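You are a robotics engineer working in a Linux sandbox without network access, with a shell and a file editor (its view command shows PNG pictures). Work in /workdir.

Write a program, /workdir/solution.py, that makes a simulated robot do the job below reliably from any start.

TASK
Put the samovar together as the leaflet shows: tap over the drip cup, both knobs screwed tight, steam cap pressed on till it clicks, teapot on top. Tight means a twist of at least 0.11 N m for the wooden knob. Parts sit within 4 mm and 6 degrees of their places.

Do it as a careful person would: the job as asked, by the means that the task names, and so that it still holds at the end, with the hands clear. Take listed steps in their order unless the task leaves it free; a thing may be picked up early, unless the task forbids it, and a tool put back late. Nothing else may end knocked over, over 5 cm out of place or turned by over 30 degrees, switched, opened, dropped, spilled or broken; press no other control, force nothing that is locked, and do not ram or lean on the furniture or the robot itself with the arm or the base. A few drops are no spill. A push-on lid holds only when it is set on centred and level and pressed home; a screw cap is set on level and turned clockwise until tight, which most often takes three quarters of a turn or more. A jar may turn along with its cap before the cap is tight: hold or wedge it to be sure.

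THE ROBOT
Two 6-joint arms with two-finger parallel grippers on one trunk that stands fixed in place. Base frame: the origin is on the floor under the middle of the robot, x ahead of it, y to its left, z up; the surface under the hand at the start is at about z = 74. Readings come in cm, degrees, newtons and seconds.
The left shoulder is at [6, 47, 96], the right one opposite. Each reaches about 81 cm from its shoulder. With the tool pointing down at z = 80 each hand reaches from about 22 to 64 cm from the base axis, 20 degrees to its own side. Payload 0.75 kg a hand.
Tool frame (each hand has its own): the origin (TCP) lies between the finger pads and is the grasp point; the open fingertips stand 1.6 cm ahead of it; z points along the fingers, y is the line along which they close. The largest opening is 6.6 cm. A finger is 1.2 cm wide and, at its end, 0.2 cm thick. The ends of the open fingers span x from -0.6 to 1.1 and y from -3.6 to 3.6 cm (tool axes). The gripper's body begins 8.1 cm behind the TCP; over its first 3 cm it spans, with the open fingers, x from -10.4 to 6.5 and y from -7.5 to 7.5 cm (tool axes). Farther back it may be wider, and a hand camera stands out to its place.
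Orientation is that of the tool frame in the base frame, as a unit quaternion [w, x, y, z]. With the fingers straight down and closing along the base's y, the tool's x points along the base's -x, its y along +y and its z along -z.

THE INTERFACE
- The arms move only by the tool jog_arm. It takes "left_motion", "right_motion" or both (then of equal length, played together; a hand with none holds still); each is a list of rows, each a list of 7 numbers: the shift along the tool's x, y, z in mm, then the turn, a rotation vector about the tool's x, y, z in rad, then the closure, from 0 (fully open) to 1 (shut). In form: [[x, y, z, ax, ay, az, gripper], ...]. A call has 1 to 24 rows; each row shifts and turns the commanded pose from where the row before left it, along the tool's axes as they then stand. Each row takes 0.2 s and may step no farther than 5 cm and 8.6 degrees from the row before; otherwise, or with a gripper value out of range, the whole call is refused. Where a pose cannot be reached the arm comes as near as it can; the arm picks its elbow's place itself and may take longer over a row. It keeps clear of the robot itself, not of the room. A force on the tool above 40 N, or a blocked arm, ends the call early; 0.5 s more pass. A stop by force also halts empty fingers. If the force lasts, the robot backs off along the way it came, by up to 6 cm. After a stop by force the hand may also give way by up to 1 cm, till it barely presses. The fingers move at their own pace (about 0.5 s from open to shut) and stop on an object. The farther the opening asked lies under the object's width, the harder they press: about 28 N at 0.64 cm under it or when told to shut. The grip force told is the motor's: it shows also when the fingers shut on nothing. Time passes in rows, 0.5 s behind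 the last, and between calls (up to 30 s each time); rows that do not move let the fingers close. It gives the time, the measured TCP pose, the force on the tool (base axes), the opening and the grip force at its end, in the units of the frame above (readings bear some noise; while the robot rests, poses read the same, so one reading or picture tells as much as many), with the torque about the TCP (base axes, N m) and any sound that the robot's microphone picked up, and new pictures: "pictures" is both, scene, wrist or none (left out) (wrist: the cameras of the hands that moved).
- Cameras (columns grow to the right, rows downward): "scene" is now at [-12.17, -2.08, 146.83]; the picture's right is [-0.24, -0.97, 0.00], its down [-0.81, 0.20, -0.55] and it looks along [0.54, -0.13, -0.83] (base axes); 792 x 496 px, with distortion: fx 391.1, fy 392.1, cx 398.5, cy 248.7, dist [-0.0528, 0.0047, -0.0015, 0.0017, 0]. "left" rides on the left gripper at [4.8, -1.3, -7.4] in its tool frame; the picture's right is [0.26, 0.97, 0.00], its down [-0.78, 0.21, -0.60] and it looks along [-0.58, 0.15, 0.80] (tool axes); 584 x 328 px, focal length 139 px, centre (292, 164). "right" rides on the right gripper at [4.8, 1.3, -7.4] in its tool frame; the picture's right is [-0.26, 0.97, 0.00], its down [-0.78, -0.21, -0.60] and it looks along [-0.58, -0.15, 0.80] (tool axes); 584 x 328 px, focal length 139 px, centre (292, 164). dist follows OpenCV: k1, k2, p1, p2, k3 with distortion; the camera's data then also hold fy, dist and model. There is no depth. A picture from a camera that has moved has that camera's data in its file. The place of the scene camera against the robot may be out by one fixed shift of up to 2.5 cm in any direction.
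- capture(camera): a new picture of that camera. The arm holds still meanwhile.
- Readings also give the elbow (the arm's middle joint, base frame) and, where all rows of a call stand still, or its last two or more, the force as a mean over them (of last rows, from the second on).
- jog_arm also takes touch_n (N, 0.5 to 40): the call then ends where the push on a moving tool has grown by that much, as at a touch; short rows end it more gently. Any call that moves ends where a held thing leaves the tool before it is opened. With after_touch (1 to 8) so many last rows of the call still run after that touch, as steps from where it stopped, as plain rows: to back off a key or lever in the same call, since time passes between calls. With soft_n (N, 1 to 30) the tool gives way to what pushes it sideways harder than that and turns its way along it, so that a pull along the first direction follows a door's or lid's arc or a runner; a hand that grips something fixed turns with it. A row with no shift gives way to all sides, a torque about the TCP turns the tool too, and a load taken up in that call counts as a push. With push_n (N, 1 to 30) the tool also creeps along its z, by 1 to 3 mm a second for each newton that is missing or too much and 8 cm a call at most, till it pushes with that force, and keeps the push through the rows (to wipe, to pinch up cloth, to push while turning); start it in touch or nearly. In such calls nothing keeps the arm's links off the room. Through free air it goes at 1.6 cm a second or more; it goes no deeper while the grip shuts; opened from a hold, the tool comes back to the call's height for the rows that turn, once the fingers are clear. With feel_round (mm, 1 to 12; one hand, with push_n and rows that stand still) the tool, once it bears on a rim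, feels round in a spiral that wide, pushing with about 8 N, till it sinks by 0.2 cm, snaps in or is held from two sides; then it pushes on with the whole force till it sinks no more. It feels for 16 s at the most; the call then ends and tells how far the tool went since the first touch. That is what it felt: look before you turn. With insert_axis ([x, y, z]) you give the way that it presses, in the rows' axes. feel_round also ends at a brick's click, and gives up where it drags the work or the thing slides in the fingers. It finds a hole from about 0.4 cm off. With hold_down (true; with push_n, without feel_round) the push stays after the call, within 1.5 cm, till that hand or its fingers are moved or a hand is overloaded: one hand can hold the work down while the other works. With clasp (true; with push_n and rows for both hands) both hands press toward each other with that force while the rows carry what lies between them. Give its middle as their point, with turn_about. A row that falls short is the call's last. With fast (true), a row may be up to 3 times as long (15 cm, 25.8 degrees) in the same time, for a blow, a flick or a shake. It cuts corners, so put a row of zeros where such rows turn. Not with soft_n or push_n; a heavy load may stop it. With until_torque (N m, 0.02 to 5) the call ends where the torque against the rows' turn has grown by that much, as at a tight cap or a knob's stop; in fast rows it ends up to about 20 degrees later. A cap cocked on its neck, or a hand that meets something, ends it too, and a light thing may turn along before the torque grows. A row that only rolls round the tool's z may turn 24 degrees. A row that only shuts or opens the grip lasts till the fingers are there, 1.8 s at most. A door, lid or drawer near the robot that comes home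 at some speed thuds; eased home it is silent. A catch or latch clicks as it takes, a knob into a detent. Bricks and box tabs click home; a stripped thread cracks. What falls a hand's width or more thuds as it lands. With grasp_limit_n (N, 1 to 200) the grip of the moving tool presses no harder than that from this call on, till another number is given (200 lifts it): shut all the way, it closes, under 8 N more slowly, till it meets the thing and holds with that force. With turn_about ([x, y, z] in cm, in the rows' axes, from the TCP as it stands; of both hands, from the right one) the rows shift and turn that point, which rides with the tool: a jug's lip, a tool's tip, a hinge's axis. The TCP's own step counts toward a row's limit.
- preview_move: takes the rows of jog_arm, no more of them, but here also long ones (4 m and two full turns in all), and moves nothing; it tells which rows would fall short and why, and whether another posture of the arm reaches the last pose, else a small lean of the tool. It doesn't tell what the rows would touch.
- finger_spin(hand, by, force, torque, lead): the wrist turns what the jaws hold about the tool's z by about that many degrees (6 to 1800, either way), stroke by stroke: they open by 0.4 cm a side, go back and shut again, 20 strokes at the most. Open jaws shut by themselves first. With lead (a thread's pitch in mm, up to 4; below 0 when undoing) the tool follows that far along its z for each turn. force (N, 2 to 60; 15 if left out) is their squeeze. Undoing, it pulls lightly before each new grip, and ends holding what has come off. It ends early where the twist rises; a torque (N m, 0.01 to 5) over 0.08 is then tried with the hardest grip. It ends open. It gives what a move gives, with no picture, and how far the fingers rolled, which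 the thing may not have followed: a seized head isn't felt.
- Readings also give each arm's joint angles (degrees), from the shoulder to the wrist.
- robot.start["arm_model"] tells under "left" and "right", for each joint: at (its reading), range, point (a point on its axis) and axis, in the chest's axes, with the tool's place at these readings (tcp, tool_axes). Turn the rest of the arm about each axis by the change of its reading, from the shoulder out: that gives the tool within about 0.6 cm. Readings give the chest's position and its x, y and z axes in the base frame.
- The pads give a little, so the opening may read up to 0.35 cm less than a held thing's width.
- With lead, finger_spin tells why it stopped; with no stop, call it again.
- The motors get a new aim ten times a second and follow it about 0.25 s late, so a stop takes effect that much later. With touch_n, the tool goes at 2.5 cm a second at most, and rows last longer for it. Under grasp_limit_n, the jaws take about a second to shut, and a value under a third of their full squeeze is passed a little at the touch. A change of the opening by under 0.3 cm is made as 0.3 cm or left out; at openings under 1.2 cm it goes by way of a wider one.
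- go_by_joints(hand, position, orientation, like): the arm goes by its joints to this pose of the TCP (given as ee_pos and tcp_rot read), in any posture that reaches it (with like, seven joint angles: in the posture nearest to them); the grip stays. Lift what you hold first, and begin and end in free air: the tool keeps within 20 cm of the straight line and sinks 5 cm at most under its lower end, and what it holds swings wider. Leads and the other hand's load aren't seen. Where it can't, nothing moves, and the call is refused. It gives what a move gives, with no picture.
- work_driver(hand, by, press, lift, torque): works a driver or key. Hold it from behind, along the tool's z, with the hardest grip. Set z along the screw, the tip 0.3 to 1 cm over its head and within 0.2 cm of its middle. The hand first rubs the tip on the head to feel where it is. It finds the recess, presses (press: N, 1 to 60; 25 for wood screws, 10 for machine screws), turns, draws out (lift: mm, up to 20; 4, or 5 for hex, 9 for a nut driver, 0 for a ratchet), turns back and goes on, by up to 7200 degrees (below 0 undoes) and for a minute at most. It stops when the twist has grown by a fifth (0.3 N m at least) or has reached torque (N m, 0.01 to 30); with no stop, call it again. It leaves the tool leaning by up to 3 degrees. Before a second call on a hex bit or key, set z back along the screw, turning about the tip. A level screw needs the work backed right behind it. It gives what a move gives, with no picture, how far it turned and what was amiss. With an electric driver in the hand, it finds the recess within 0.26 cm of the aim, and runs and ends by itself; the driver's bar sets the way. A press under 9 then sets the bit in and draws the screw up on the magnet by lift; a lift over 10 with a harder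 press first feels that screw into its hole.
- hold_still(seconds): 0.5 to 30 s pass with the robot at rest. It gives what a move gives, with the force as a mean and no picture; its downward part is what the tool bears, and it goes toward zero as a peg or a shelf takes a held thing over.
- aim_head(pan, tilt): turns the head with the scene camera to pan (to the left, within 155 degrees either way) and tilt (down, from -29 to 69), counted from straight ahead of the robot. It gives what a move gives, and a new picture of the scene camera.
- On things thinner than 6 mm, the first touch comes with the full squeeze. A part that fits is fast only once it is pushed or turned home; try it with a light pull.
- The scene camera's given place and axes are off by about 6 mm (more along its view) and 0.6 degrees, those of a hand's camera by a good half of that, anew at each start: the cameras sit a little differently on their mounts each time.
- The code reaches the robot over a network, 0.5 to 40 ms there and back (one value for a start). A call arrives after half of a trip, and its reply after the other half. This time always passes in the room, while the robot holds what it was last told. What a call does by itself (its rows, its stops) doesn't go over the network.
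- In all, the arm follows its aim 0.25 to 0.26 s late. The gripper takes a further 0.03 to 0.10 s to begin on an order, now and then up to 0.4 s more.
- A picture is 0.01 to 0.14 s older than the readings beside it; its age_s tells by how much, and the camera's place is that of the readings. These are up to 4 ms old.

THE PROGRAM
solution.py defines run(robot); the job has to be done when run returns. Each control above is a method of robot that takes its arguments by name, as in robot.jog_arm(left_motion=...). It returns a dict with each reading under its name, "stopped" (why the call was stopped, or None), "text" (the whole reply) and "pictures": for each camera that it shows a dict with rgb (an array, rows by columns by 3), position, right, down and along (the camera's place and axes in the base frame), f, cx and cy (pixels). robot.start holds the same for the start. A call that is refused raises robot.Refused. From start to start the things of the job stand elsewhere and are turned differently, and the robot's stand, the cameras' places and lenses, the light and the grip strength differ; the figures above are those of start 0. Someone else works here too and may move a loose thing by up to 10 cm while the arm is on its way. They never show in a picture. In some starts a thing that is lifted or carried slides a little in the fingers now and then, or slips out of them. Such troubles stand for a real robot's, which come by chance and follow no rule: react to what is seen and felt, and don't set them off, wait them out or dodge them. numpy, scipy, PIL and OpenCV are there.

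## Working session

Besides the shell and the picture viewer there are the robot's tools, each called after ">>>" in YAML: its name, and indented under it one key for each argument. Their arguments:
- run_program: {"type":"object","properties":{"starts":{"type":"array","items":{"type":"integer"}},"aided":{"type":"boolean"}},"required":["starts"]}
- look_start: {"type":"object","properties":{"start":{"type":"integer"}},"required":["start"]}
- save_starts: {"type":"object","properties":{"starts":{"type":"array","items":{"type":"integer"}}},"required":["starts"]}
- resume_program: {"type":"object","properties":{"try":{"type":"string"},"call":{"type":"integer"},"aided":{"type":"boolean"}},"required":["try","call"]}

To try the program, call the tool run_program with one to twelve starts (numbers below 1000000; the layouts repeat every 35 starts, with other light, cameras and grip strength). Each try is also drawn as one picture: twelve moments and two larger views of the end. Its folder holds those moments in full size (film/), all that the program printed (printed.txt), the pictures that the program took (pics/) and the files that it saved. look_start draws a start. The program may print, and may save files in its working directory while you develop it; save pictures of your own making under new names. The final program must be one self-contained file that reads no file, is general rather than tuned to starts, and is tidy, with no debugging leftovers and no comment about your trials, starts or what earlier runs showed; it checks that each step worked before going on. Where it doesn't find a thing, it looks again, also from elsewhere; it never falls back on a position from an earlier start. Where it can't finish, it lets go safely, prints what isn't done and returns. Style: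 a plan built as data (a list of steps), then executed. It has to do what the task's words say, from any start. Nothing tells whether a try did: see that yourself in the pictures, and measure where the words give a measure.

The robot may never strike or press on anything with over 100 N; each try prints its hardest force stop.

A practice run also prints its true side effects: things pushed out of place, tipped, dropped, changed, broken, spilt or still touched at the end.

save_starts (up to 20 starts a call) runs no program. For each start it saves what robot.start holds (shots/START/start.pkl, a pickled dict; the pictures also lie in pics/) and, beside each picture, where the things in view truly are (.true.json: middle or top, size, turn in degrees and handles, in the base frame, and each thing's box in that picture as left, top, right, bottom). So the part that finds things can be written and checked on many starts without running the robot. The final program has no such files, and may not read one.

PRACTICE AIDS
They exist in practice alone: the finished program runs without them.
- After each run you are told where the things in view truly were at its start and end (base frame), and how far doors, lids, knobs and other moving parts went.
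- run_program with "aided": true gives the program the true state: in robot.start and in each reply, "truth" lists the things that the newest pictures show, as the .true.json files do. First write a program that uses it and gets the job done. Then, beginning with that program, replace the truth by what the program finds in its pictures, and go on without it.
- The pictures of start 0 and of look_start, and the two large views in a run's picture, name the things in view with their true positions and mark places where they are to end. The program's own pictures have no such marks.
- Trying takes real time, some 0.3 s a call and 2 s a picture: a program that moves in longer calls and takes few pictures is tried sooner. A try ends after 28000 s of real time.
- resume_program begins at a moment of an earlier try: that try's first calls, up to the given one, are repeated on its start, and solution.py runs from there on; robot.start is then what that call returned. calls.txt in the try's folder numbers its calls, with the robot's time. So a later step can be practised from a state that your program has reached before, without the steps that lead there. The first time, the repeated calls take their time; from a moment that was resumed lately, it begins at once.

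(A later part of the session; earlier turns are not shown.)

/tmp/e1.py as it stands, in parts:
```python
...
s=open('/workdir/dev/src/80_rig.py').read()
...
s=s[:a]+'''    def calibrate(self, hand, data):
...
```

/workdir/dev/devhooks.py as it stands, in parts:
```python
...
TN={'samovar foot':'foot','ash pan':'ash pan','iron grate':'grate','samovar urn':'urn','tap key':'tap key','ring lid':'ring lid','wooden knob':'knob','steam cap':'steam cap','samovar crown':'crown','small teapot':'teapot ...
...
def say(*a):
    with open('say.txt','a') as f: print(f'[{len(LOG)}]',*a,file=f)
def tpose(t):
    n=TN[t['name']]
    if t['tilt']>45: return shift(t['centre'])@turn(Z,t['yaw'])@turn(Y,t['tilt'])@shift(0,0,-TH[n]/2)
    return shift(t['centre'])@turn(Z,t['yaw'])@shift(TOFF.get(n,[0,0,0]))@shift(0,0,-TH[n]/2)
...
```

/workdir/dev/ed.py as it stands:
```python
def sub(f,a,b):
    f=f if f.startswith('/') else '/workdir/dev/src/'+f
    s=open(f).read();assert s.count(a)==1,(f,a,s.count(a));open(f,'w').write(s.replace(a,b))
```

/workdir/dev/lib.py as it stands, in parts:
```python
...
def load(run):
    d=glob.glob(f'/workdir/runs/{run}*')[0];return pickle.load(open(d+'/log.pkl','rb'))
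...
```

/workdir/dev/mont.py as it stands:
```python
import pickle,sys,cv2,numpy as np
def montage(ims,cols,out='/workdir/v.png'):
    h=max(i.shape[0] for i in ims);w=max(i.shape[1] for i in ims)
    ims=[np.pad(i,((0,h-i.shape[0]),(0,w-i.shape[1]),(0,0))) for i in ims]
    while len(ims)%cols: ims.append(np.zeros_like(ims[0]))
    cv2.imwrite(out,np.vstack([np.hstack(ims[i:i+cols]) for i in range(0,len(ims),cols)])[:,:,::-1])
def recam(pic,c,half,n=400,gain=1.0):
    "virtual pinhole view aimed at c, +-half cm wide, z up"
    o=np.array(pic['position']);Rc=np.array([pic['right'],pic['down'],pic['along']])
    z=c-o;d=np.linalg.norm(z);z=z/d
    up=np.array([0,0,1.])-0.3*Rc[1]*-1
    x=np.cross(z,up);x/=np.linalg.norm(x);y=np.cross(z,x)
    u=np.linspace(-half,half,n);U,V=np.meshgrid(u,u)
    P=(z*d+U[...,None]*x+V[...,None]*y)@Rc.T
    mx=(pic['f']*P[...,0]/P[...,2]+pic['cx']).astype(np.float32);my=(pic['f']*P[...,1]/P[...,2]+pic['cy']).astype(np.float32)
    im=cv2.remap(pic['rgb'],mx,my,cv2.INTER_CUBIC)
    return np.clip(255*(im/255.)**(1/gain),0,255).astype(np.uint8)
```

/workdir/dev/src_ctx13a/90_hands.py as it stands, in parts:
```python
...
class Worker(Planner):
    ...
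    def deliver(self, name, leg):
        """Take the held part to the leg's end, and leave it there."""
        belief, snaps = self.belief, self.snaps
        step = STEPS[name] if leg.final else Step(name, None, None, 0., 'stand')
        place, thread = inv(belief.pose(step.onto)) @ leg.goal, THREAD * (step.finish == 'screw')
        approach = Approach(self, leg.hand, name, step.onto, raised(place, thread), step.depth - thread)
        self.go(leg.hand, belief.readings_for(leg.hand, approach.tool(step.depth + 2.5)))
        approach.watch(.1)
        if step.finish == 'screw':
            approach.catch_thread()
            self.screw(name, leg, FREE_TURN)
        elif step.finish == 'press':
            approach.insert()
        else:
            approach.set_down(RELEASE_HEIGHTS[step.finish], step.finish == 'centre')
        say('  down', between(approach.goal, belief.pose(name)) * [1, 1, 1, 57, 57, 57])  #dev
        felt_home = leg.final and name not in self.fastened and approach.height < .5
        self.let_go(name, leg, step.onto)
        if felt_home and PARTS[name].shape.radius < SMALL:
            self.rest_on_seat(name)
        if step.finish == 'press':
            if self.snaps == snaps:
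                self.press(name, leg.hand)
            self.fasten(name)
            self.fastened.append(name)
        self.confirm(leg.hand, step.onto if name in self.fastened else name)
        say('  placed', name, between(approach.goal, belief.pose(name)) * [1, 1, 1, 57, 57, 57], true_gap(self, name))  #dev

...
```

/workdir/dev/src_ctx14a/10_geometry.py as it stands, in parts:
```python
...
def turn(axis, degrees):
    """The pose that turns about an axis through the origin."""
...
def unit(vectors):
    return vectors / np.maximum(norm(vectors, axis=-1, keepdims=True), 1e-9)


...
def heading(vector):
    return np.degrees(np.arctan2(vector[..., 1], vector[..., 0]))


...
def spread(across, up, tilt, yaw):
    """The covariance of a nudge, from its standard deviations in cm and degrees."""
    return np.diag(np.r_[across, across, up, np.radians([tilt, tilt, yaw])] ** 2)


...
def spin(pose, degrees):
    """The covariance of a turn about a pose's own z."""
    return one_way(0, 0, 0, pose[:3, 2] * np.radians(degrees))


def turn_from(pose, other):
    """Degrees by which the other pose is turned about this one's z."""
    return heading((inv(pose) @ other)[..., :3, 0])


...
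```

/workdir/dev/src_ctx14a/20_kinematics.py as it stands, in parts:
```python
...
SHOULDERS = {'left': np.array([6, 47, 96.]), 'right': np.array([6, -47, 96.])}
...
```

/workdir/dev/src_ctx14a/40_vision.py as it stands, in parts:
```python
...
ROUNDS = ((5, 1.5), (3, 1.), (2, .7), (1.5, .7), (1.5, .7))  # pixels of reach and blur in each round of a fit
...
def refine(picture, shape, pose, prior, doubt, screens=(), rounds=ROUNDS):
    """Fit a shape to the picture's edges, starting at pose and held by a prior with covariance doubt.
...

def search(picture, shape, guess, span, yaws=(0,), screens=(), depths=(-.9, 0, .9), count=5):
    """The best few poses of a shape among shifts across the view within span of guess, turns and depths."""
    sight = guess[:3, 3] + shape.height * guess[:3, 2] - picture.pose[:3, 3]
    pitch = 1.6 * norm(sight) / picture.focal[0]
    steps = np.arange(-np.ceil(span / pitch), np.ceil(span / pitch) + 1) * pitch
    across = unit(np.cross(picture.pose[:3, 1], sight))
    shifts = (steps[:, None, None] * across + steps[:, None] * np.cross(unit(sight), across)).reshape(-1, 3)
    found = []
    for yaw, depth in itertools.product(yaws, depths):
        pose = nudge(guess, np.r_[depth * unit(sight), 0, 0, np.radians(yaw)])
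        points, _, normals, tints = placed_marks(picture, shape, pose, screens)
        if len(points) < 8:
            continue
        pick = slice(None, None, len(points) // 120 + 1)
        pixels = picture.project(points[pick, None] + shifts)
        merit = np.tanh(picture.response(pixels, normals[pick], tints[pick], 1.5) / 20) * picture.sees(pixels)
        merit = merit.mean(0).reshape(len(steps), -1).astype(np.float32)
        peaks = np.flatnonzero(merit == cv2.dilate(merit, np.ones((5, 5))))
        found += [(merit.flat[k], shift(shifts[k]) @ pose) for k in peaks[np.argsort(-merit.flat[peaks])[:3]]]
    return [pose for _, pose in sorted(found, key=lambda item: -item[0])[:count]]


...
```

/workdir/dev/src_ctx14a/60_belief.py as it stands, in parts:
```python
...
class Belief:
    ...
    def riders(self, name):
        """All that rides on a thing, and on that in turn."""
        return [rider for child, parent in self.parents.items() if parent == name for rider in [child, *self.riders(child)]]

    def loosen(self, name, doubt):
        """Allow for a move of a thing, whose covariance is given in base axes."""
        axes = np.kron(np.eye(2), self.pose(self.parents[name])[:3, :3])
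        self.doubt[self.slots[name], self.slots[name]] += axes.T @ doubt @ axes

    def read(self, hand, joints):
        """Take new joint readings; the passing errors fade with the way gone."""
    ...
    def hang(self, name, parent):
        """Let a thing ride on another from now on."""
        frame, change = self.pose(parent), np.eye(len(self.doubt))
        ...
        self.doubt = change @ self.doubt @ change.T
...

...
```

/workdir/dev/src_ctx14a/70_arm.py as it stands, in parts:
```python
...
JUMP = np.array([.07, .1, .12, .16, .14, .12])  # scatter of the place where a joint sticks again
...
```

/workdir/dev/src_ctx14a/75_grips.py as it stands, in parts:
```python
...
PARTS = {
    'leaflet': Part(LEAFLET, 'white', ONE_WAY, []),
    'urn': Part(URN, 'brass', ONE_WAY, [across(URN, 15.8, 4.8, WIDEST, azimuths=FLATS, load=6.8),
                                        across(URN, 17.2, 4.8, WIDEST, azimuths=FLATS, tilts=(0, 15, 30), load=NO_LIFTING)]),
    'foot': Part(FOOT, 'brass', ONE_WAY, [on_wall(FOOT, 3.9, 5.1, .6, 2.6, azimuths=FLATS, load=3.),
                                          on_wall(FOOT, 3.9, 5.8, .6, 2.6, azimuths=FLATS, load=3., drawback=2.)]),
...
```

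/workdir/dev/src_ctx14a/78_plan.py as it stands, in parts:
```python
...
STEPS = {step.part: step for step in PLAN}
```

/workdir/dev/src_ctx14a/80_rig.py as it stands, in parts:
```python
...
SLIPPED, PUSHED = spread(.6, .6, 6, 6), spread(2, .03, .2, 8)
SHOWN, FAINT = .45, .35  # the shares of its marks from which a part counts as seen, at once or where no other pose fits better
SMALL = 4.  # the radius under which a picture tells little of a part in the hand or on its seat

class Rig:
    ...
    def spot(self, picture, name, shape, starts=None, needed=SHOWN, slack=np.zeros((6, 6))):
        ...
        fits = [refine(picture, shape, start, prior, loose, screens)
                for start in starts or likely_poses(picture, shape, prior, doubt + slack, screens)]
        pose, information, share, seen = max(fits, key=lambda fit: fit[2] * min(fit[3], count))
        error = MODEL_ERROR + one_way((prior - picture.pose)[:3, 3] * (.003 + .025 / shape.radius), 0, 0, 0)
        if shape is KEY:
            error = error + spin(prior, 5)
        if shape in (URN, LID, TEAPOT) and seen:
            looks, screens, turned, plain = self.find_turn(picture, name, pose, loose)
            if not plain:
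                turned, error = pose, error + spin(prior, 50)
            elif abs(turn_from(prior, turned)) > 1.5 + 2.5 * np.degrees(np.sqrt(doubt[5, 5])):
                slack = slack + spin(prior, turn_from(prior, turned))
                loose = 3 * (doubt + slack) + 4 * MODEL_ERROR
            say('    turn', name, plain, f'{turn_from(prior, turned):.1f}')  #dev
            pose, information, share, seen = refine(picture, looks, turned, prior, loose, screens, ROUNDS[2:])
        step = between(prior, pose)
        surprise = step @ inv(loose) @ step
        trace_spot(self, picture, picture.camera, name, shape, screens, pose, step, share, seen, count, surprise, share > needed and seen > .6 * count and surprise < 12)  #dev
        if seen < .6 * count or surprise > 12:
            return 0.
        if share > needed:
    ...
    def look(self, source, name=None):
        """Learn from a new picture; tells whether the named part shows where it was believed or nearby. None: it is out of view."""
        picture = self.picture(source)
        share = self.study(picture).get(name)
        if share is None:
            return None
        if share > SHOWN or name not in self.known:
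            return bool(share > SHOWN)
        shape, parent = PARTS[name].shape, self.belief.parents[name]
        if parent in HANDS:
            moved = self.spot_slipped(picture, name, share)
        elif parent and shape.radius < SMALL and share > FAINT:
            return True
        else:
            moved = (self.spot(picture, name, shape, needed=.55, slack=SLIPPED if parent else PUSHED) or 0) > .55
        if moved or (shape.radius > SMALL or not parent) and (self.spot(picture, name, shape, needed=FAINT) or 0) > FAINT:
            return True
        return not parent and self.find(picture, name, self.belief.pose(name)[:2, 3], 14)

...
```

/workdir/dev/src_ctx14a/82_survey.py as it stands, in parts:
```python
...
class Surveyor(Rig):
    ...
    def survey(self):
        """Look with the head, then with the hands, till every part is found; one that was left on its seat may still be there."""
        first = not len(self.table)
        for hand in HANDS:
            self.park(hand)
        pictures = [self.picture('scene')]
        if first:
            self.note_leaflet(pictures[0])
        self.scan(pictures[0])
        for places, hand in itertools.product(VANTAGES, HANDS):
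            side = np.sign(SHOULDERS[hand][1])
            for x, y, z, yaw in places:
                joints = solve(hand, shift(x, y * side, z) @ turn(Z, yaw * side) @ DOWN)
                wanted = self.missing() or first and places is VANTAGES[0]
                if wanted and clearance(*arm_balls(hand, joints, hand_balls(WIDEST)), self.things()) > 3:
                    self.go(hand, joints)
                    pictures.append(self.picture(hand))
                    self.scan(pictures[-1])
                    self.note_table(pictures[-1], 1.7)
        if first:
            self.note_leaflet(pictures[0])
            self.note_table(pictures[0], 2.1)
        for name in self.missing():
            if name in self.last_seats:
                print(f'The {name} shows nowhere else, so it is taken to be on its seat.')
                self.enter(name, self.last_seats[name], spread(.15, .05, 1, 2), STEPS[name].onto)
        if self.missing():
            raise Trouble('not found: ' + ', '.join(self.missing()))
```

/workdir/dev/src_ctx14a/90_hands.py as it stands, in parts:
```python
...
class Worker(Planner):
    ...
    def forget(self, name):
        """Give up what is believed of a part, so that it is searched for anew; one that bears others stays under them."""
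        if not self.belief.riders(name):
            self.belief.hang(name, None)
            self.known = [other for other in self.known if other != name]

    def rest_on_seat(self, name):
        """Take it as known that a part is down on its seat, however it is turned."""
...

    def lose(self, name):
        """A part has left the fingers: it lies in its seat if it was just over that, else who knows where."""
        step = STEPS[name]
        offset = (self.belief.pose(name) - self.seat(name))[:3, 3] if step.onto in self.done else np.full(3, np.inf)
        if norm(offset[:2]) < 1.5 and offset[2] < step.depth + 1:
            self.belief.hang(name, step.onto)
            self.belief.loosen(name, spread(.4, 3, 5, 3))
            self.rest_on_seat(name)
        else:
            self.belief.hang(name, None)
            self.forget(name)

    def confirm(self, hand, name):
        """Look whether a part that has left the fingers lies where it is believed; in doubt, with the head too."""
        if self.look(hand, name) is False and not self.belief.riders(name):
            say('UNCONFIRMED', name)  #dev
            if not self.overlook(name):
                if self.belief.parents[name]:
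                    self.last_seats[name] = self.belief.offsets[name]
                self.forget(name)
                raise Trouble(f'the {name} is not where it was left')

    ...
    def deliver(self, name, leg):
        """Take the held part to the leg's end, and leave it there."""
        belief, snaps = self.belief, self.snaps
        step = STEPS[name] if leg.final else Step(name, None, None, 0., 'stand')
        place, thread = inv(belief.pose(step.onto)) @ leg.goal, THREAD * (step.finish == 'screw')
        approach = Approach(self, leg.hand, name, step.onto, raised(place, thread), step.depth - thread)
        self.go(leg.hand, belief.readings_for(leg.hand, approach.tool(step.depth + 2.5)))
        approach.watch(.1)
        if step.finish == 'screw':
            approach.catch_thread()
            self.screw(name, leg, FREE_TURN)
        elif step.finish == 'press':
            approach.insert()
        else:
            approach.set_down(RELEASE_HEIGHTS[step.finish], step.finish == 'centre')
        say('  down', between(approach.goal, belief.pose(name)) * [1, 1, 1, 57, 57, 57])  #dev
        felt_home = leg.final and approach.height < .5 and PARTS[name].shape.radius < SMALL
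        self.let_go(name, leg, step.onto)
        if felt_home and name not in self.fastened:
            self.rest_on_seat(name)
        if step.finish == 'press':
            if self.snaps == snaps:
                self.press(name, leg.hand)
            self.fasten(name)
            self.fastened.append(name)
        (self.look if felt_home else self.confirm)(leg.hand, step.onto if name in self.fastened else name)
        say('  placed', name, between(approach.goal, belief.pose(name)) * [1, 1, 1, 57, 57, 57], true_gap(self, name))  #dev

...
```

```bash
cd /workdir/dev; cat > e_.py <<'E'
from ed import sub
sub('90_hands.py','''        if not self.belief.riders(name):
            self.belief.hang(name, None)
            self.known =''','''        if not self.belief.riders(name):
            if self.belief.parents[name] in PARTS:
                self.last_seats[name] = self.belief.offsets[name]
            self.belief.hang(name, None)
            self.known =''')
sub('90_hands.py','''        if norm(offset[:2]) < 1.5 and offset[2] < step.depth + 1:
            self.belief.hang(name, step.onto)
            self.belief.loosen(name, spread(.4, 3, 5, 3))
            self.rest_on_seat(name)
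        else:
            self.belief.hang(name, None)
            self.forget(name)
''','''        self.belief.hang(name, step.onto if norm(offset[:2]) < 3 else None)
        if self.belief.parents[name]:
            self.belief.loosen(name, spread(.4 + norm(offset[:2]) / 2, 3, 5, 3))
            self.rest_on_seat(name)
        if norm(offset[:2]) > 1.5 or offset[2] > step.depth + 1:
            self.forget(name)
''')
sub('90_hands.py','''                if self.belief.parents[name]:
                    self.last_seats[name] = self.belief.offsets[name]
                self.forget(name)
''','''                self.forget(name)
''')
sub('90_hands.py','''        (self.look if felt_home else self.confirm)(leg.hand,''','''        self.confirm(leg.hand,''')
sub('82_survey.py','spread(.15, .05, 1, 2), STEPS','spread(.6, .05, 1, 6), STEPS')
sub('80_rig.py','''SHOWN, FAINT = .45, .35  # the shares of its marks from which a part counts as seen, at once or where no other pose fits better
''','''# The shares of its marks from which a part counts as seen: at once, where no other pose fits better, and on its seat before brass.
SHOWN, FAINT, DIM = .45, .35, .25
''')
sub('80_rig.py','shape.radius < SMALL and share > FAINT:','shape.radius < SMALL and share > DIM:')
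sub('80_rig.py','''            if not plain:
                turned, error = pose, error + spin(prior, 50)
            elif abs(turn_from(prior, turned)) > 1.5 + 2.5 * np.degrees(np.sqrt(doubt[5, 5])):
                slack = slack + spin(prior, turn_from(prior, turned))
''','''            angle = turn_from(prior, turned)
            jumped = abs(angle) > 1.5 + 2.5 * np.degrees(np.sqrt(doubt[5, 5]))
            if not plain or jumped and not fits_better(picture, looks, turned, turned @ turn(Z, -angle), screens):
                if plain: say('    JUMP REFUSED', name, angle)  #dev
                turned, error = pose, error + spin(prior, 50)
            elif jumped:
                slack = slack + spin(prior, angle)
''')
sub('40_vision.py','''def search(picture''','''def fits_better(picture, shape, pose, other, screens):
    """Whether plainly more of a shape's marks show when it is turned as in one pose than as in the other."""
    shares, counts = zip(*(refine(picture, shape, start, start, spread(.15, .15, .5, .05), screens, ROUNDS[1:])[2:] for start in (pose, other)))
    return (shares[0] - shares[1]) * min(counts) > 6


def search(picture''')
E
python3 e_.py; cat lib.py | head -60; cat devhooks.py; ls /workdir/runs | grep -E "^03[4-9]" | wc -l; df -h /workdir | tail -1
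```

```text
import glob,sys
for f in sorted(glob.glob('/workdir/dev/src/*.py'))+['/workdir/dev/devhooks.py']: exec(compile(open(f).read(),f,'exec'))
from mont import montage
def say(*a): pass
SH={n:(KNOB if n=='knob' else PARTS[n].shape) for n in TN.values()}
def load(run):
    d=glob.glob(f'/workdir/runs/{run}*')[0];return pickle.load(open(d+'/log.pkl','rb'))
def mask(p,tool,w):
    for hull, side in itertools.product(FINGER_HULLS, (1, -1)):
        c=apply(tool,(np.array(hull)+Y*w/2)*[1,side,1]);cv2.fillConvexPoly(p.free,cv2.convexHull(np.clip(p.project(c),-3e3,3e3).astype(np.int32)),0)
    p.free=cv2.erode(p.free,np.ones((5,5)));p.free[285:]=0
def truecam(r,h,P0,mount,skip=()):
    p=Picture(r['pictures'][h],P0.copy());mask(p,P0@inv(mount),r[h+'_width'])
    A=[(SH[TN[t['name']]],tpose(t),t) for t in r['truth'] if t['name'] in TN]
    T=[(s,g) for s,g,t in A if t['tilt'] in (0,92) and norm(g[:3,3]-P0[:3,3])<60 and TN[t['name']] not in skip]
    def marks():
        L=[placed_marks(p,s,g,[(a,b) for a,b,_ in A if b is not g]) for s,g in T];return [np.concatenate(x) for x in zip(*L)]
    if not T or len(marks()[0])<60: return None
    for reach,blur in ((9,2.5),(7,2.),(5,1.5),(4,1.5),(3,1.),(2,.7),(1.5,.7),(1.5,.7)):
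        P,px,nr,ti=marks();off,pl=edge_offsets(p,px,nr,ti,reach,blur);J=-pixel_slopes(p,P,nr,p.pose[:3,3]);e=off*.4
        for _ in range(5):
            w=pl/(1+(e/(.3*reach))**2)**2;H=J.T*w@J+np.diag([1,1,1,300,300,300]);d=np.linalg.solve(H,J.T*w@off);e=off-J@d
        p.pose=nudge(p.pose,d)
    return p.pose,(pl*np.exp(-(e/.8)**2)).mean(),len(P),H
def mounts(LOGV,start):
    r=pickle.load(open(f'/workdir/shots/{start%35}/start.pkl','rb'))
    M={}
    for i,name,camera,cp,pose,_,_,_ in LOGV:
        if name in HANDS: M[name]=inv(pose)@cp
    return M
import pickle,sys,traceback
np.set_printoptions(precision=2,suppress=True,linewidth=200)
LOG=[];VIEWS=[];TRUTH={}
TN={'samovar foot':'foot','ash pan':'ash pan','iron grate':'grate','samovar urn':'urn','tap key':'tap key','ring lid':'ring lid','wooden knob':'knob','steam cap':'steam cap','samovar crown':'crown','small teapot':'teapot','small teapot lid':'teapot lid','key block':'key block'}
TOFF={'foot':[0,5.9,0],'urn':[0,3.8,0],'teapot':[-.1,0,0]}
TH={'foot':6.2,'ash pan':2,'grate':2.8,'urn':17.8,'tap key':6.3,'ring lid':3.4,'knob':3.6,'steam cap':2.1,'crown':4.5,'teapot':7.9,'teapot lid':3.3,'key block':2.2}
def say(*a):
    with open('say.txt','a') as f: print(f'[{len(LOG)}]',*a,file=f)
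def tpose(t):
    n=TN[t['name']]
    if t['tilt']>45: return shift(t['centre'])@turn(Z,t['yaw'])@turn(Y,t['tilt'])@shift(0,0,-TH[n]/2)
    return shift(t['centre'])@turn(Z,t['yaw'])@shift(TOFF.get(n,[0,0,0]))@shift(0,0,-TH[n]/2)
def record(rig,control,arguments):
    r=rig.reply;LOG.append((control,arguments if control!='jog_arm' else None,{**{k:v for k,v in r.items() if k!='arm_model'},'aims':{h:a.aim for h,a in getattr(rig,'arms',{}).items()}}))
    if r['stopped']: say('STOPPED',control,r['stopped'])
    for l in r['text'].split('\n'):
        if 'sound' in l or 'hear' in l or 'microphone' in l: say('SOUND',l)
def record_shot(rig,shot):
    rig.reply={**rig.reply,**shot};record(rig,'capture',None)
def true_of(rig,name):
    n='knob' if 'knob' in name else name
    c=[t for t in rig.reply.get('truth',[]) if TN.get(t['name'])==n]
    if c: return min(c,key=lambda t:norm(tpose(t)[:3,3]-rig.belief.pose(name)[:3,3]))
def overlay(p,shape,pose,n=300,screens=()):
    half=max(shape.radius,shape.height/2)*1.15+.8
    c=pose[:3,3]+pose[:3,2]*shape.height*.6;o=p.pose[:3,3]
    z=unit(c-o);d=norm(c-o);x=unit(np.cross(p.pose[:3,1],z));y=np.cross(z,x)
    u=np.linspace(-half,half,n);U,V=np.meshgrid(u,u)
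    im=cv2.remap(p.rgb,p.project(c+U[...,None]*x+V[...,None]*y).astype(np.float32),None,cv2.INTER_CUBIC)
    im=np.clip(255*(np.maximum(im,0)/255)**.75,0,255).astype(np.uint8)
    P,px,nr,ti=placed_marks(p,shape,pose,screens)
    if len(P):
        off,pl=edge_offsets(p,px,nr,ti,1.5,.7)
        for Q,a,b in zip(P-o,off,pl):
            uv=(np.array([Q@x,Q@y])/(Q@z)*d/half+1)*(n-1)/2
            cv2.circle(im,tuple(np.rint(np.clip(uv,-999,999)*4).astype(int)),5,(0,0,255) if b>.3 and abs(a)<.7 else (255,0,0),-1,cv2.LINE_AA,2)
    return im
def trace_spot(rig,picture,camera,name,shape,screens,pose,step,share,seen,count,surprise,good):
    t=true_of(rig,name) if name not in HANDS else None
    d=norm(pose[:3,3]-picture.pose[:3,3])
    say('    spot',name.ljust(11),'ok ' if good else 'BAD',f'd{d:.0f} sh{share:.2f} n{seen}/{count} sur{surprise:.1f}',step[:3],np.degrees(step[3:]).round(1),'' if t is None else f"true-fit {tpose(t)[:3,3]-pose[:3,3]} yaw {wrap(t['yaw']-heading(pose[:3,0])):.0f} tilt {t['tilt']}")
    VIEWS.append((len(LOG),name,camera,picture.pose.copy(),pose.copy(),[(n,rig.belief.pose(n)) for n in rig.known if n!=name],good,share))
def dump():
    pickle.dump((LOG,VIEWS),open('log.pkl','wb'))
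def true_gap(w,name):
    t=true_of(w,name)
    if not t: return ''
    return f"TRUE z {t['foot_top_z']} c {t['centre']} tilt {t['tilt']} yaw {t['yaw']} belief-err {w.belief.pose(name)[:3,3]-tpose(t)[:3,3]}"
def checkpoint(w,step):
    say('STEP',step.part,'t',w.reply['time'])
    st={k:v for k,v in w.__dict__.items() if k not in ('robot','arms','reply')}
    arms={h:{k:v for k,v in a.__dict__.items() if k not in ('call','belief')} for h,a in w.arms.items()}
    with open(f'ck{len(LOG)}.pkl','wb') as f: pickle.dump(({**st,'belief':w.belief.__dict__,'held':None},arms,step.part),f)
def restore(robot,path):
    st,arms,part=pickle.loads(path);w=Builder.__new__(Builder);w.__dict__.update(st);w.belief=Belief.__new__(Belief);w.belief.__dict__.update(st['belief'])
    w.__dict__.setdefault('handled',set(PARTS));w.__dict__.setdefault('failed',[])
    w.robot,w.reply=robot,robot.start;w.arms={h:Arm(h,w.call,w.belief) for h in HANDS}
    for h in HANDS: w.arms[h].__dict__.update(arms[h])
    return w,part
61
/dev/vda        252G  9.8G   72G  13% /
```

```bash
cd /workdir/dev; cat > tq.py <<'E'
exec(open('lib.py').read())
import re
for d in sorted(glob.glob('/workdir/runs/'+sys.argv[1]+'_start*')):
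    try: L,V=pickle.load(open(d+'/log.pkl','rb'));S=open(d+'/say.txt').read()
    except: continue
    m=re.search(r'\[(\d+)\] STEP teapot lid',S)
    if not m: continue
    def at(i):
        T={}
        for l in L[max(0,i-60):i]:
            if l:
                for t in l[2].get('truth',[]): T[t['name']]=t
        return {TN[n]:tpose(t) for n,t in T.items() if n in TN}
    a,b=at(int(m[1])),at(len(L))
    if 'teapot' not in a: continue
    o=lambda P,n,k:(P[n]-P[k])[:2,3]
    tilt=re.findall(r'LEG teapot lid (\w+).*True.*tilt (\d+)',S)
    nt=len(re.findall(r'LEG teapot (?:left|right).*True',S))
    print(d[-12:-9],d[-3:],'n',nt,'pot/crown',o(a,'teapot','crown'),'moved',o(b,'teapot','crown')-o(a,'teapot','crown'),tilt[-1][0][0]+tilt[-1][1] if tilt else '',
      'end %.2f %.2f %.2f'%tuple(norm(o(b,'teapot',k)) for k in('crown','urn','foot')),'cr/lid',o(b,'crown','ring lid'),'lid/urn',o(b,'ring lid','urn'),'u/f',o(b,'urn','foot'))
E
python3 tq.py "03[4-9]" | sed 's/\[ */[/g; s/  */ /g; s/ \]/]/g'
```

```text
034 161 n 1 pot/crown [-0.01 0.15] moved [0.1 0.1] r30 end 0.27 0.36 0.24 cr/lid [-0.1 -0.1] lid/urn [0.02 0.21] u/f [-0.09 -0.14]
034 162 n 1 pot/crown [0.01 0.2] moved [0.1 0.1] r40 end 0.32 0.40 0.40 cr/lid [-0.1 0.1] lid/urn [0.01 -0.] u/f [-0.01 0.]
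034 164 n 2 pot/crown [-0.04 0.01] moved [0.1 0.1] r30 end 0.12 0.05 0.06 cr/lid [-0.1 0.] lid/urn [0.09 -0.13] u/f [0.02 0.04]
034 165 n 1 pot/crown [0.1 0.3] moved [0.1 0.1] r30 end 0.45 0.38 0.32 cr/lid [0. 0.] lid/urn [-0.09 -0.03] u/f [-0.01 -0.06]
034 166 n 1 pot/crown [0.11 0.1] moved [0. 0.1] r30 end 0.23 0.27 0.22 cr/lid [0. 0.1] lid/urn [-0.07 -0.04] u/f [-0.01 -0.05]
034 167 n 1 pot/crown [-0.02 0.2] moved [0. 0.] r30 end 0.20 0.18 0.19 cr/lid [0.1 -0.1] lid/urn [-0.09 0.08] u/f [-0.08 -0.01]
034 168 n 1 pot/crown [-0.05 -0.01] moved [0.1 0.1] r30 end 0.10 0.12 0.21 cr/lid [-0.2 0.1] lid/urn [0.04 -0.14] u/f [-0.05 0.09]
034 170 n 1 pot/crown [0.06 0.18] moved [-0.1 0.] l30 end 0.18 0.22 0.09 cr/lid [0. -0.1] lid/urn [-0.01 0.14] u/f [0.03 -0.13]
035 172 n 1 pot/crown [0.1 0.27] moved [0. -0.1] r40 end 0.20 0.26 0.35 cr/lid [0. 0.2] lid/urn [0.11 -0.23] u/f [-0.09 0.19]
035 174 n 1 pot/crown [0.12 0.2] moved [0. 0.] r30 end 0.23 0.23 0.32 cr/lid [0.2 -0.1] lid/urn [-0.26 0.13] u/f [-0.01 0.09]
035 175 n 1 pot/crown [-0.21 -0.2] moved [0. 0.] r30 end 0.29 0.39 0.38 cr/lid [0.1 0.2] lid/urn [-0.26 -0.13] u/f [0.17 -0.2]
035 178 n 2 pot/crown [-0.11 0.1] moved [0. 0.] r30 end 0.15 0.19 0.19 cr/lid [0.1 0.2] lid/urn [-0.06 -0.13] u/f [0.01 0.01]
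035 179 n 1 pot/crown [-0.08 0.16] moved [0. 0.1] r30 end 0.27 0.22 0.16 cr/lid [-0.2 0.] lid/urn [0.12 -0.11] u/f [0.15 0.01]
035 180 n 1 pot/crown [-0.11 0.1] moved [0. 0.] l31 end 0.15 0.24 0.21 cr/lid [0. -0.1] lid/urn [-0.09 0.13] u/f [0.01 -0.05]
035 187 n 1 pot/crown [0.1 0.1] moved [0. 0.1] r40 end 0.23 0.17 0.16 cr/lid [0.1 -0.1] lid/urn [-0.2 0.07] u/f [0.11 -0.06]
036 177 n 1 pot/crown [0.09 0.2] moved [0. 0.] r30 end 0.22 0.22 0.28 cr/lid [0.1 -0.2] lid/urn [-0.09 0.2] u/f [0.1 -0.01]
036 192 n 1 pot/crown [0.09 0.1] moved [0.1 0.1] r30 end 0.28 0.17 0.09 cr/lid [-0.1 -0.2] lid/urn [-0.06 0.17] u/f [0.02 -0.09]
038 171 n 1 pot/crown [-0.01 -0.2] moved [0. 0.] l10 end 0.20 0.24 0.13 cr/lid [0. -0.1] lid/urn [0.09 0.07] u/f [-0.01 0.12]
038 176 n 1 pot/crown [0.2 0.1] moved [0. 0.1] r39 end 0.28 0.26 0.43 cr/lid [-0.1 0.] lid/urn [0.1 -0.03] u/f [0.1 0.14]
038 182 n 1 pot/crown [-0.01 0.1] moved [0. 0.] r30 end 0.10 0.23 0.16 cr/lid [0.1 0.] lid/urn [-0.27 0.04] u/f [0.04 -0.06]
038 183 n 1 pot/crown [0. -0.1] moved [0.1 0.1] r48 end 0.10 0.24 0.23 cr/lid [0.2 0.1] lid/urn [-0.1 0.03] u/f [-0.11 0.08]
038 184 n 1 pot/crown [0.1 0.1] moved [-0.1 0.1] l30 end 0.20 0.29 0.22 cr/lid [0.1 0.] lid/urn [0. 0.07] u/f [-0. -0.07]
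038 185 n 1 pot/crown [0.11 0.2] moved [0. 0.] r29 end 0.23 0.17 0.22 cr/lid [0.1 0.] lid/urn [-0.17 -0.04] u/f [0.02 0.06]
038 186 n 1 pot/crown [0.1 0.1] moved [0.1 0.] r30 end 0.23 0.31 0.22 cr/lid [-0.1 0.1] lid/urn [0.1 0.03] u/f [-0.1 -0.04]
038 194 n 2 pot/crown [0.06 -0.12] moved [0. -0.1] r40 end 0.23 0.09 0.18 cr/lid [0. 0.1] lid/urn [-0.09 0.04] u/f [-0.06 -0.07]
038 196 n 2 pot/crown [0.06 0.08] moved [0.1 0.] r40 end 0.18 0.10 0.02 cr/lid [0.1 0.] lid/urn [-0.17 -0.11] u/f [-0.12 0.02]
038 197 n 1 pot/crown [0.1 0.2] moved [0. 0.1] r40 end 0.32 0.23 0.20 cr/lid [0.1 0.] lid/urn [-0.2 -0.07] u/f [-0. -0.03]
038 198 n 1 pot/crown [0. 0.2] moved [0. 0.1] r30 end 0.30 0.25 0.22 cr/lid [-0.2 0.] lid/urn [0.1 -0.07] u/f [-0. -0.03]
039 199 n 1 pot/crown [-0.14 -0.09] moved [0. 0.1] r30 end 0.14 0.09 0.14 cr/lid [0. 0.] lid/urn [0.22 -0.07] u/f [-0.21 0.08]
039 200 n 1 pot/crown [0. 0.2] moved [0. 0.] r40 end 0.20 0.24 0.10 cr/lid [-0.2 0.] lid/urn [0. -0.07] u/f [0.2 -0.03]
039 201 n 1 pot/crown [0.04 -0.01] moved [0. 0.] r40 end 0.04 0.06 0.17 cr/lid [0.1 0.] lid/urn [-0.15 0.06] u/f [0.14 0.05]
039 202 n 2 pot/crown [-0.03 -0.2] moved [0. 0.2] r30 end 0.03 0.06 0.23 cr/lid [0. 0.1] lid/urn [-0. -0.15] u/f [0.03 -0.17]
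039 203 n 1 pot/crown [0.05 0.29] moved [0.2 0.2] r30 end 0.55 0.48 0.60 cr/lid [-0.1 0.] lid/urn [0.04 -0.04] u/f [0.1 0.08]
039 204 n 1 pot/crown [0.03 0.] moved [0.1 0.1] r30 end 0.16 0.29 0.30 cr/lid [-0.1 -0.1] lid/urn [0.25 0.05] u/f [-0.01 0.08]
039 205 n 1 pot/crown [-0.03 0.07] moved [-0.1 -0.1] r40 end 0.13 0.21 0.02 cr/lid [0.2 0.1] lid/urn [-0.27 -0.01] u/f [0.18 -0.08]
039 206 n 1 pot/crown [0.09 0.1] moved [0.2 -0.1] l10 end 0.29 0.39 0.49 cr/lid [0. -0.1] lid/urn [0.09 0.03] u/f [0.09 -0.05]
039 208 n 1 pot/crown [0.32 0.2] moved [0. 0.] r54 end 0.38 0.53 0.50 cr/lid [0.1 -0.1] lid/urn [0.04 0.16] u/f [-0.01 -0.04]
039 209 n 1 pot/crown [0.14 0.09] moved [0. 0.] r30 end 0.16 0.02 0.09 cr/lid [-0.2 -0.2] lid/urn [0.08 0.12] u/f [-0.02 -0.11]
039 210 n 1 pot/crown [-0.02 -0.1] moved [0.1 0.1] r30 end 0.08 0.06 0.07 cr/lid [0. 0.1] lid/urn [-0.13 -0.13] u/f [0.04 0.1]
```

```bash
cd /workdir/dev; cat > tq2.py <<'E'
exec(open('lib.py').read())
import re
rows=[]
for d in sorted(glob.glob('/workdir/runs/'+sys.argv[1]+'_start*')):
    try: L,V=pickle.load(open(d+'/log.pkl','rb'));S=open(d+'/say.txt').read()
    except: continue
    def at(i):
        T={}
        for l in L[max(0,i-60):i]:
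            if l:
                for t in l[2].get('truth',[]): T[t['name']]=t
        return {TN[n]:tpose(t) for n,t in T.items() if n in TN}
    for m in re.finditer(r'\[(\d+)\] LEG teapot (left|right)[^\n]*True[^\n]*tilt (\d+)(.*?)(?=LEG |\Z)',S,re.S):
        dn=re.search(r'\[(\d+)\] +down \[(.*?)\]',m[4]);pl=re.search(r'\[(\d+)\] +placed teapot \[(.*?)\]',m[4]);mf=re.search(r'\[(\d+)\] +misfit teapot \[(.*?)\]',m[4])
        if not(dn and pl and mf): continue
        b=at(int(mf[1]));c=b['crown'][:2,3];out=unit(c-SHOULDERS[m[2]][:2]);R=np.array([out,[-out[1],out[0]]])
        if m[2]=='left': R[1]*=-1
        f=lambda s:np.array(s.split(),float)
        Rs=turn(Z,heading(b['ring lid'][:3,0]))[:2,:2]
        row=np.r_[R@f(dn[2])[:2],R@f(pl[2])[:2],R@Rs@f(mf[2])[:2],R@(b['teapot']-b['crown'])[:2,3],R@(b['teapot']-b['urn'])[:2,3],f(dn[2])[2],R@f(dn[2])[3:5]]
        rows.append(row)
        print(d[-12:-9],d[-3:],m[2][0],m[3],'down',row[:2],'wrist',row[2:4],'head',row[4:6],'TRUE/crown',row[6:8],'/urn',row[8:10],'z,tilt',row[10:])
rows=np.array(rows);print(rows.mean(0),rows.std(0),sep='\n')
for k in (0,2,4): print('err',(rows[:,k:k+2]-rows[:,6:8]).mean(0),(rows[:,k:k+2]-rows[:,6:8]).std(0))
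E
python3 tq2.py "03[4-9]" | sed 's/\[ */[/g; s/  */ /g; s/ \]/]/g'
```

```text
034 161 r 40 down [0.01 0.05] wrist [0.02 -0.01] head [0.01 0.04] TRUE/crown [0.13 0.08] /urn [0.19 0.2] z,tilt [0.13 -0.07 0.14]
034 162 r 30 down [0.05 0.02] wrist [0.06 0.06] head [0.1 0.09] TRUE/crown [0.17 0.1] /urn [0.2 0.24] z,tilt [0.12 -0.38 0.79]
034 164 r 20 down [0.04 -0.02] wrist [0.07 -0.37] head [0.07 -0.38] TRUE/crown [0.06 -0.36] /urn [-0.06 -0.4] z,tilt [0.24 -0.19 -0.62]
034 165 r 30 down [-0.01 -0.01] wrist [0.08 0.] head [0.18 0.06] TRUE/crown [0.31 0.07] /urn [0.23 0.13] z,tilt [0.23 -0.15 0.35]
034 166 r 30 down [0.04 -0.06] wrist [0.02 -0.03] head [0.01 -0.02] TRUE/crown [0.14 -0.04] /urn [0.16 0.05] z,tilt [0.27 -0.04 0.51]
034 167 r 30 down [-0.05 -0.04] wrist [-0.01 -0.03] head [0.03 0.08] TRUE/crown [0.16 0.12] /urn [0.15 0.1] z,tilt [0.27 0.14 0.33]
034 168 r 30 down [0.03 0.01] wrist [-0.23 0.12] head [-0.23 0.15] TRUE/crown [-0.04 0.03] /urn [-0.15 0.15] z,tilt [0.28 0.1 0.4]
034 170 r 40 down [-0.04 -0.05] wrist [-0.02 0.02] head [-0.01 0.1] TRUE/crown [0.18 0.04] /urn [0.16 0.16] z,tilt [0.22 -0.05 0.36]
035 172 r 29 down [0.13 -0.02] wrist [0.25 -0.01] head [0.26 0.01] TRUE/crown [0.29 0.04] /urn [0.23 -0.12] z,tilt [0.33 0.14 -0.31]
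035 174 r 30 down [0.07 -0.02] wrist [0. 0.05] head [0.05 0.09] TRUE/crown [0.23 0.01] /urn [0.22 0.08] z,tilt [0.36 0.19 0.17]
035 175 r 30 down [-0.11 -0.02] wrist [-0.22 -0.05] head [-0.25 -0.04] TRUE/crown [-0.28 0.07] /urn [-0.31 0.24] z,tilt [0.09 -0.32 0.89]
035 179 r 30 down [-0.02 0.01] wrist [-0.05 0.12] head [-0.05 0.16] TRUE/crown [0.11 0.14] /urn [-0.03 0.16] z,tilt [0.18 -0.02 1.11]
035 180 r 30 down [-0.03 0.01] wrist [0. -0.02] head [0.01 0.04] TRUE/crown [0.02 0.14] /urn [0. 0.24] z,tilt [0.16 -0.18 0.61]
035 187 r 30 down [0.04 -0.03] wrist [0.07 -0.12] head [0.05 -0.04] TRUE/crown [0.14 -0.03] /urn [0.06 0.03] z,tilt [0.3 -0.15 0.13]
036 177 r 30 down [-0.06 -0.] wrist [0.02 -0.08] head [0.09 -0.06] TRUE/crown [0.22 0.03] /urn [0.22 0.03] z,tilt [0.22 0.02 0.49]
036 192 r 30 down [0.02 -0.05] wrist [-0.06 -0.07] head [-0.06 -0.04] TRUE/crown [0.13 -0.02] /urn [0.02 0.1] z,tilt [0.21 -0.13 0.45]
038 171 r 30 down [-0. -0.04] wrist [-0.29 -0.04] head [-0.27 -0.02] TRUE/crown [-0.19 -0.07] /urn [-0.18 -0.16] z,tilt [0.2 0.13 0.33]
038 176 r 29 down [-0.01 0.] wrist [-0.07 -0.12] head [-0.02 -0.07] TRUE/crown [0.2 -0.11] /urn [0.17 -0.13] z,tilt [0.27 -0.18 0.54]
038 182 r 30 down [0.02 0.] wrist [-0.05 -0.05] head [-0. -0.01] TRUE/crown [0.08 0.06] /urn [0.07 0.14] z,tilt [0.22 0.47 0.06]
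038 183 r 48 down [0.03 0.02] wrist [-0.13 -0.03] head [-0.18 0.04] TRUE/crown [-0.08 -0.05] /urn [-0.14 -0.09] z,tilt [0.25 -0.07 0.31]
038 184 r 30 down [0.04 0.03] wrist [0.01 -0.01] head [0.03 0.02] TRUE/crown [0.14 -0.03] /urn [0.25 -0.08] z,tilt [0.22 -0.2 0.38]
038 185 r 30 down [0.06 -0.03] wrist [0.04 -0.] head [0.03 0.09] TRUE/crown [0.23 0.02] /urn [0.16 0.06] z,tilt [0.26 -0.03 0.23]
038 186 r 31 down [0.02 -0.02] wrist [-0.03 0.01] head [-0.06 0.07] TRUE/crown [0.14 -0.03] /urn [0.25 0.04] z,tilt [0.23 0.28 0.45]
038 194 r 30 down [0.26 0.1] wrist [0.3 0.13] head [0.37 0.19] TRUE/crown [0.58 0.14] /urn [0.57 0.24] z,tilt [0.54 0.41 -0.26]
038 196 r 30 down [0.17 0.11] wrist [0.33 0.1] head [0.34 0.14] TRUE/crown [0.45 0.17] /urn [0.32 0.18] z,tilt [0.44 0.24 -0.09]
038 197 r 30 down [-0.03 -0.05] wrist [-0.02 -0.07] head [0.07 -0.03] TRUE/crown [0.22 0.02] /urn [0.11 0.07] z,tilt [0.21 -0.23 -0.04]
038 198 r 31 down [0.02 0.04] wrist [0.16 0.08] head [0.13 0.12] TRUE/crown [0.17 0.11] /urn [0.14 0.21] z,tilt [0.21 -0.07 0.66]
039 199 r 21 down [-0.06 0.02] wrist [-0.07 0.06] head [-0.03 0.07] TRUE/crown [-0.14 0.09] /urn [-0.11 -0.13] z,tilt [0.25 -0.11 0.1]
039 200 r 30 down [-0.01 0.04] wrist [-0.12 0.07] head [-0.05 0.11] TRUE/crown [0.17 0.11] /urn [0.01 0.24] z,tilt [0.24 0.01 0.44]
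039 201 r 30 down [0.01 0.03] wrist [-0.1 0.05] head [-0.11 0.07] TRUE/crown [0.01 -0.03] /urn [0.04 0.04] z,tilt [0.29 -0.13 0.52]
039 202 r 29 down [0.02 0.06] wrist [-0.05 0.21] head [-0.03 0.28] TRUE/crown [0.18 0.26] /urn [0.08 0.32] z,tilt [0.31 0.29 0.21]
039 203 r 30 down [0. 0.07] wrist [0.06 -0.01] head [0.13 0.06] TRUE/crown [0.27 0.11] /urn [0.2 0.13] z,tilt [0.32 -0.13 -0.07]
039 204 r 30 down [0.03 -0.01] wrist [0.01 -0.06] head [0.01 -0.01] TRUE/crown [0.02 -0.02] /urn [0.05 -0.18] z,tilt [0.2 -0.07 0.34]
039 205 r 40 down [0.05 -0.1] wrist [0.04 -0.04] head [0.03 0.06] TRUE/crown [0.04 0.07] /urn [0.09 0.17] z,tilt [0.31 -0.14 0.62]
039 206 r 30 down [0.1 -0.01] wrist [-0.02 -0.03] head [0.03 0.] TRUE/crown [0.13 -0.05] /urn [0.1 -0.16] z,tilt [0.32 0.07 0.68]
039 207 r 30 down [-0.2 0.02] wrist [-0.34 0.11] head [-0.29 0.13] TRUE/crown [-0.22 0.09] /urn [-0.22 0.04] z,tilt [0.47 -0.23 0.08]
039 208 r 54 down [0.04 0.] wrist [0.17 0.03] head [0.15 -0.03] TRUE/crown [0.33 -0.17] /urn [0.41 -0.18] z,tilt [0.16 0.03 0.67]
039 209 r 30 down [0. 0.] wrist [-0.11 -0.01] head [-0.08 0.01] TRUE/crown [0.15 -0.07] /urn [0.02 -0.] z,tilt [0.15 0.18 -0.38]
039 210 r 30 down [0.03 0.02] wrist [-0.18 0.] head [-0.18 0.03] TRUE/crown [-0.1 -0.04] /urn [-0.19 0.06] z,tilt [0.2 -0.55 0.46]
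[0.02 0. -0.01 -0. 0.01 0.04 0.12 0.03 0.09 0.06 0.25 -0.03 0.31]
[0.07 0.04 0.14 0.09 0.14 0.1 0.17 0.11 0.18 0.15 0.09 0.21 0.35]
err [-0.1 -0.02] [0.13 0.1]
err [-0.13 -0.03] [0.09 0.07]
err [-0.12 0.01] [0.08 0.06]
```

```bash
cd /workdir/dev; cat > tq3.py <<'E'
exec(open('lib.py').read())
rows=[]
for d in sorted(glob.glob('/workdir/runs/'+sys.argv[1]+'_start*')):
    try: L,V=pickle.load(open(d+'/log.pkl','rb'))
    except: continue
    T={}
    for l in L[-30:]:
        if l:
            for t in l[2].get('truth',[]): T[t['name']]=t
    if 'small teapot lid' not in T or T['small teapot lid']['centre'][2]<105: continue
    p,l,c=T['small teapot'],T['small teapot lid'],T['samovar crown']
    R=turn(Z,p['yaw'])[:2,:2].T
    rows.append(np.r_[R@(np.array(l['centre'])-p['centre'])[:2],R@(np.array(c['centre'])-p['centre'])[:2],p['yaw']])
rows=np.array(rows);print(rows[rows[:,0].argsort()].T.round(2));print(rows.mean(0),rows.std(0));print(p)
E
python3 tq3.py "03[4-9]"
```

```text
[[  -0.2    -0.2    -0.19   -0.19   -0.14   -0.11   -0.11   -0.1    -0.1    -0.1    -0.1    -0.1    -0.1    -0.1    -0.1    -0.1    -0.09   -0.09   -0.07   -0.06   -0.03   -0.     -0.      0.
     0.      0.      0.      0.      0.      0.      0.      0.      0.      0.01    0.02    0.03    0.07    0.09    0.1 ]
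 [  -0.     -0.03   -0.12   -0.07    0.04   -0.09    0.09    0.1     0.1     0.1     0.1    -0.01   -0.01    0.02   -0.1     0.02   -0.04    0.11    0.12    0.08   -0.1     0.1     0.1     0.
     0.      0.      0.      0.      0.      0.      0.      0.      0.      0.1     0.1     0.1    -0.07    0.04   -0.01]
 [   0.      0.11    0.1    -0.09    0.     -0.28    0.2     0.1     0.31    0.1     0.1    -0.12    0.1     0.1     0.1    -0.12    0.04    0.08   -0.1     0.12   -0.16    0.2     0.2    -0.1
    -0.23    0.06   -0.05    0.11    0.01    0.11    0.09    0.01    0.45    0.01   -0.24   -0.25   -0.21   -0.22    0.  ]
 [  -0.2    -0.08    0.17   -0.04    0.      0.23   -0.09    0.     -0.19   -0.1    -0.2     0.29    0.01   -0.02    0.     -0.08   -0.09   -0.21    0.03   -0.16    0.15    0.01   -0.1     0.1
    -0.19   -0.08   -0.13   -0.09    0.14   -0.09   -0.11    0.1     0.03    0.1     0.35   -0.14    0.08    0.01    0.  ]
 [ -91.    -99.   -149.   -111.   -120.    -85.    -93.    -92.    -92.    -92.    -91.     86.     85.    -80.    -91.    -78.   -111.    -84.    -75.    -36.    106.    -92.    -91.     92.
  -129.   -130.     65.    -95.   -130.    -97.    -87.    -82.   -120.    -87.    100.     16.   -133.     65.    -82.  ]]
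[ -0.05   0.02   0.02  -0.01 -61.79] [ 0.08  0.07  0.16  0.13 74.08]
{'name': 'small teapot', 'centre': [36.1, 0.7, 102.3], 'size': [15.4, 8.8, 7.9], 'yaw': -78.0, 'tilt': 0, 'foot_top_z': [98.4, 106.3]}
```

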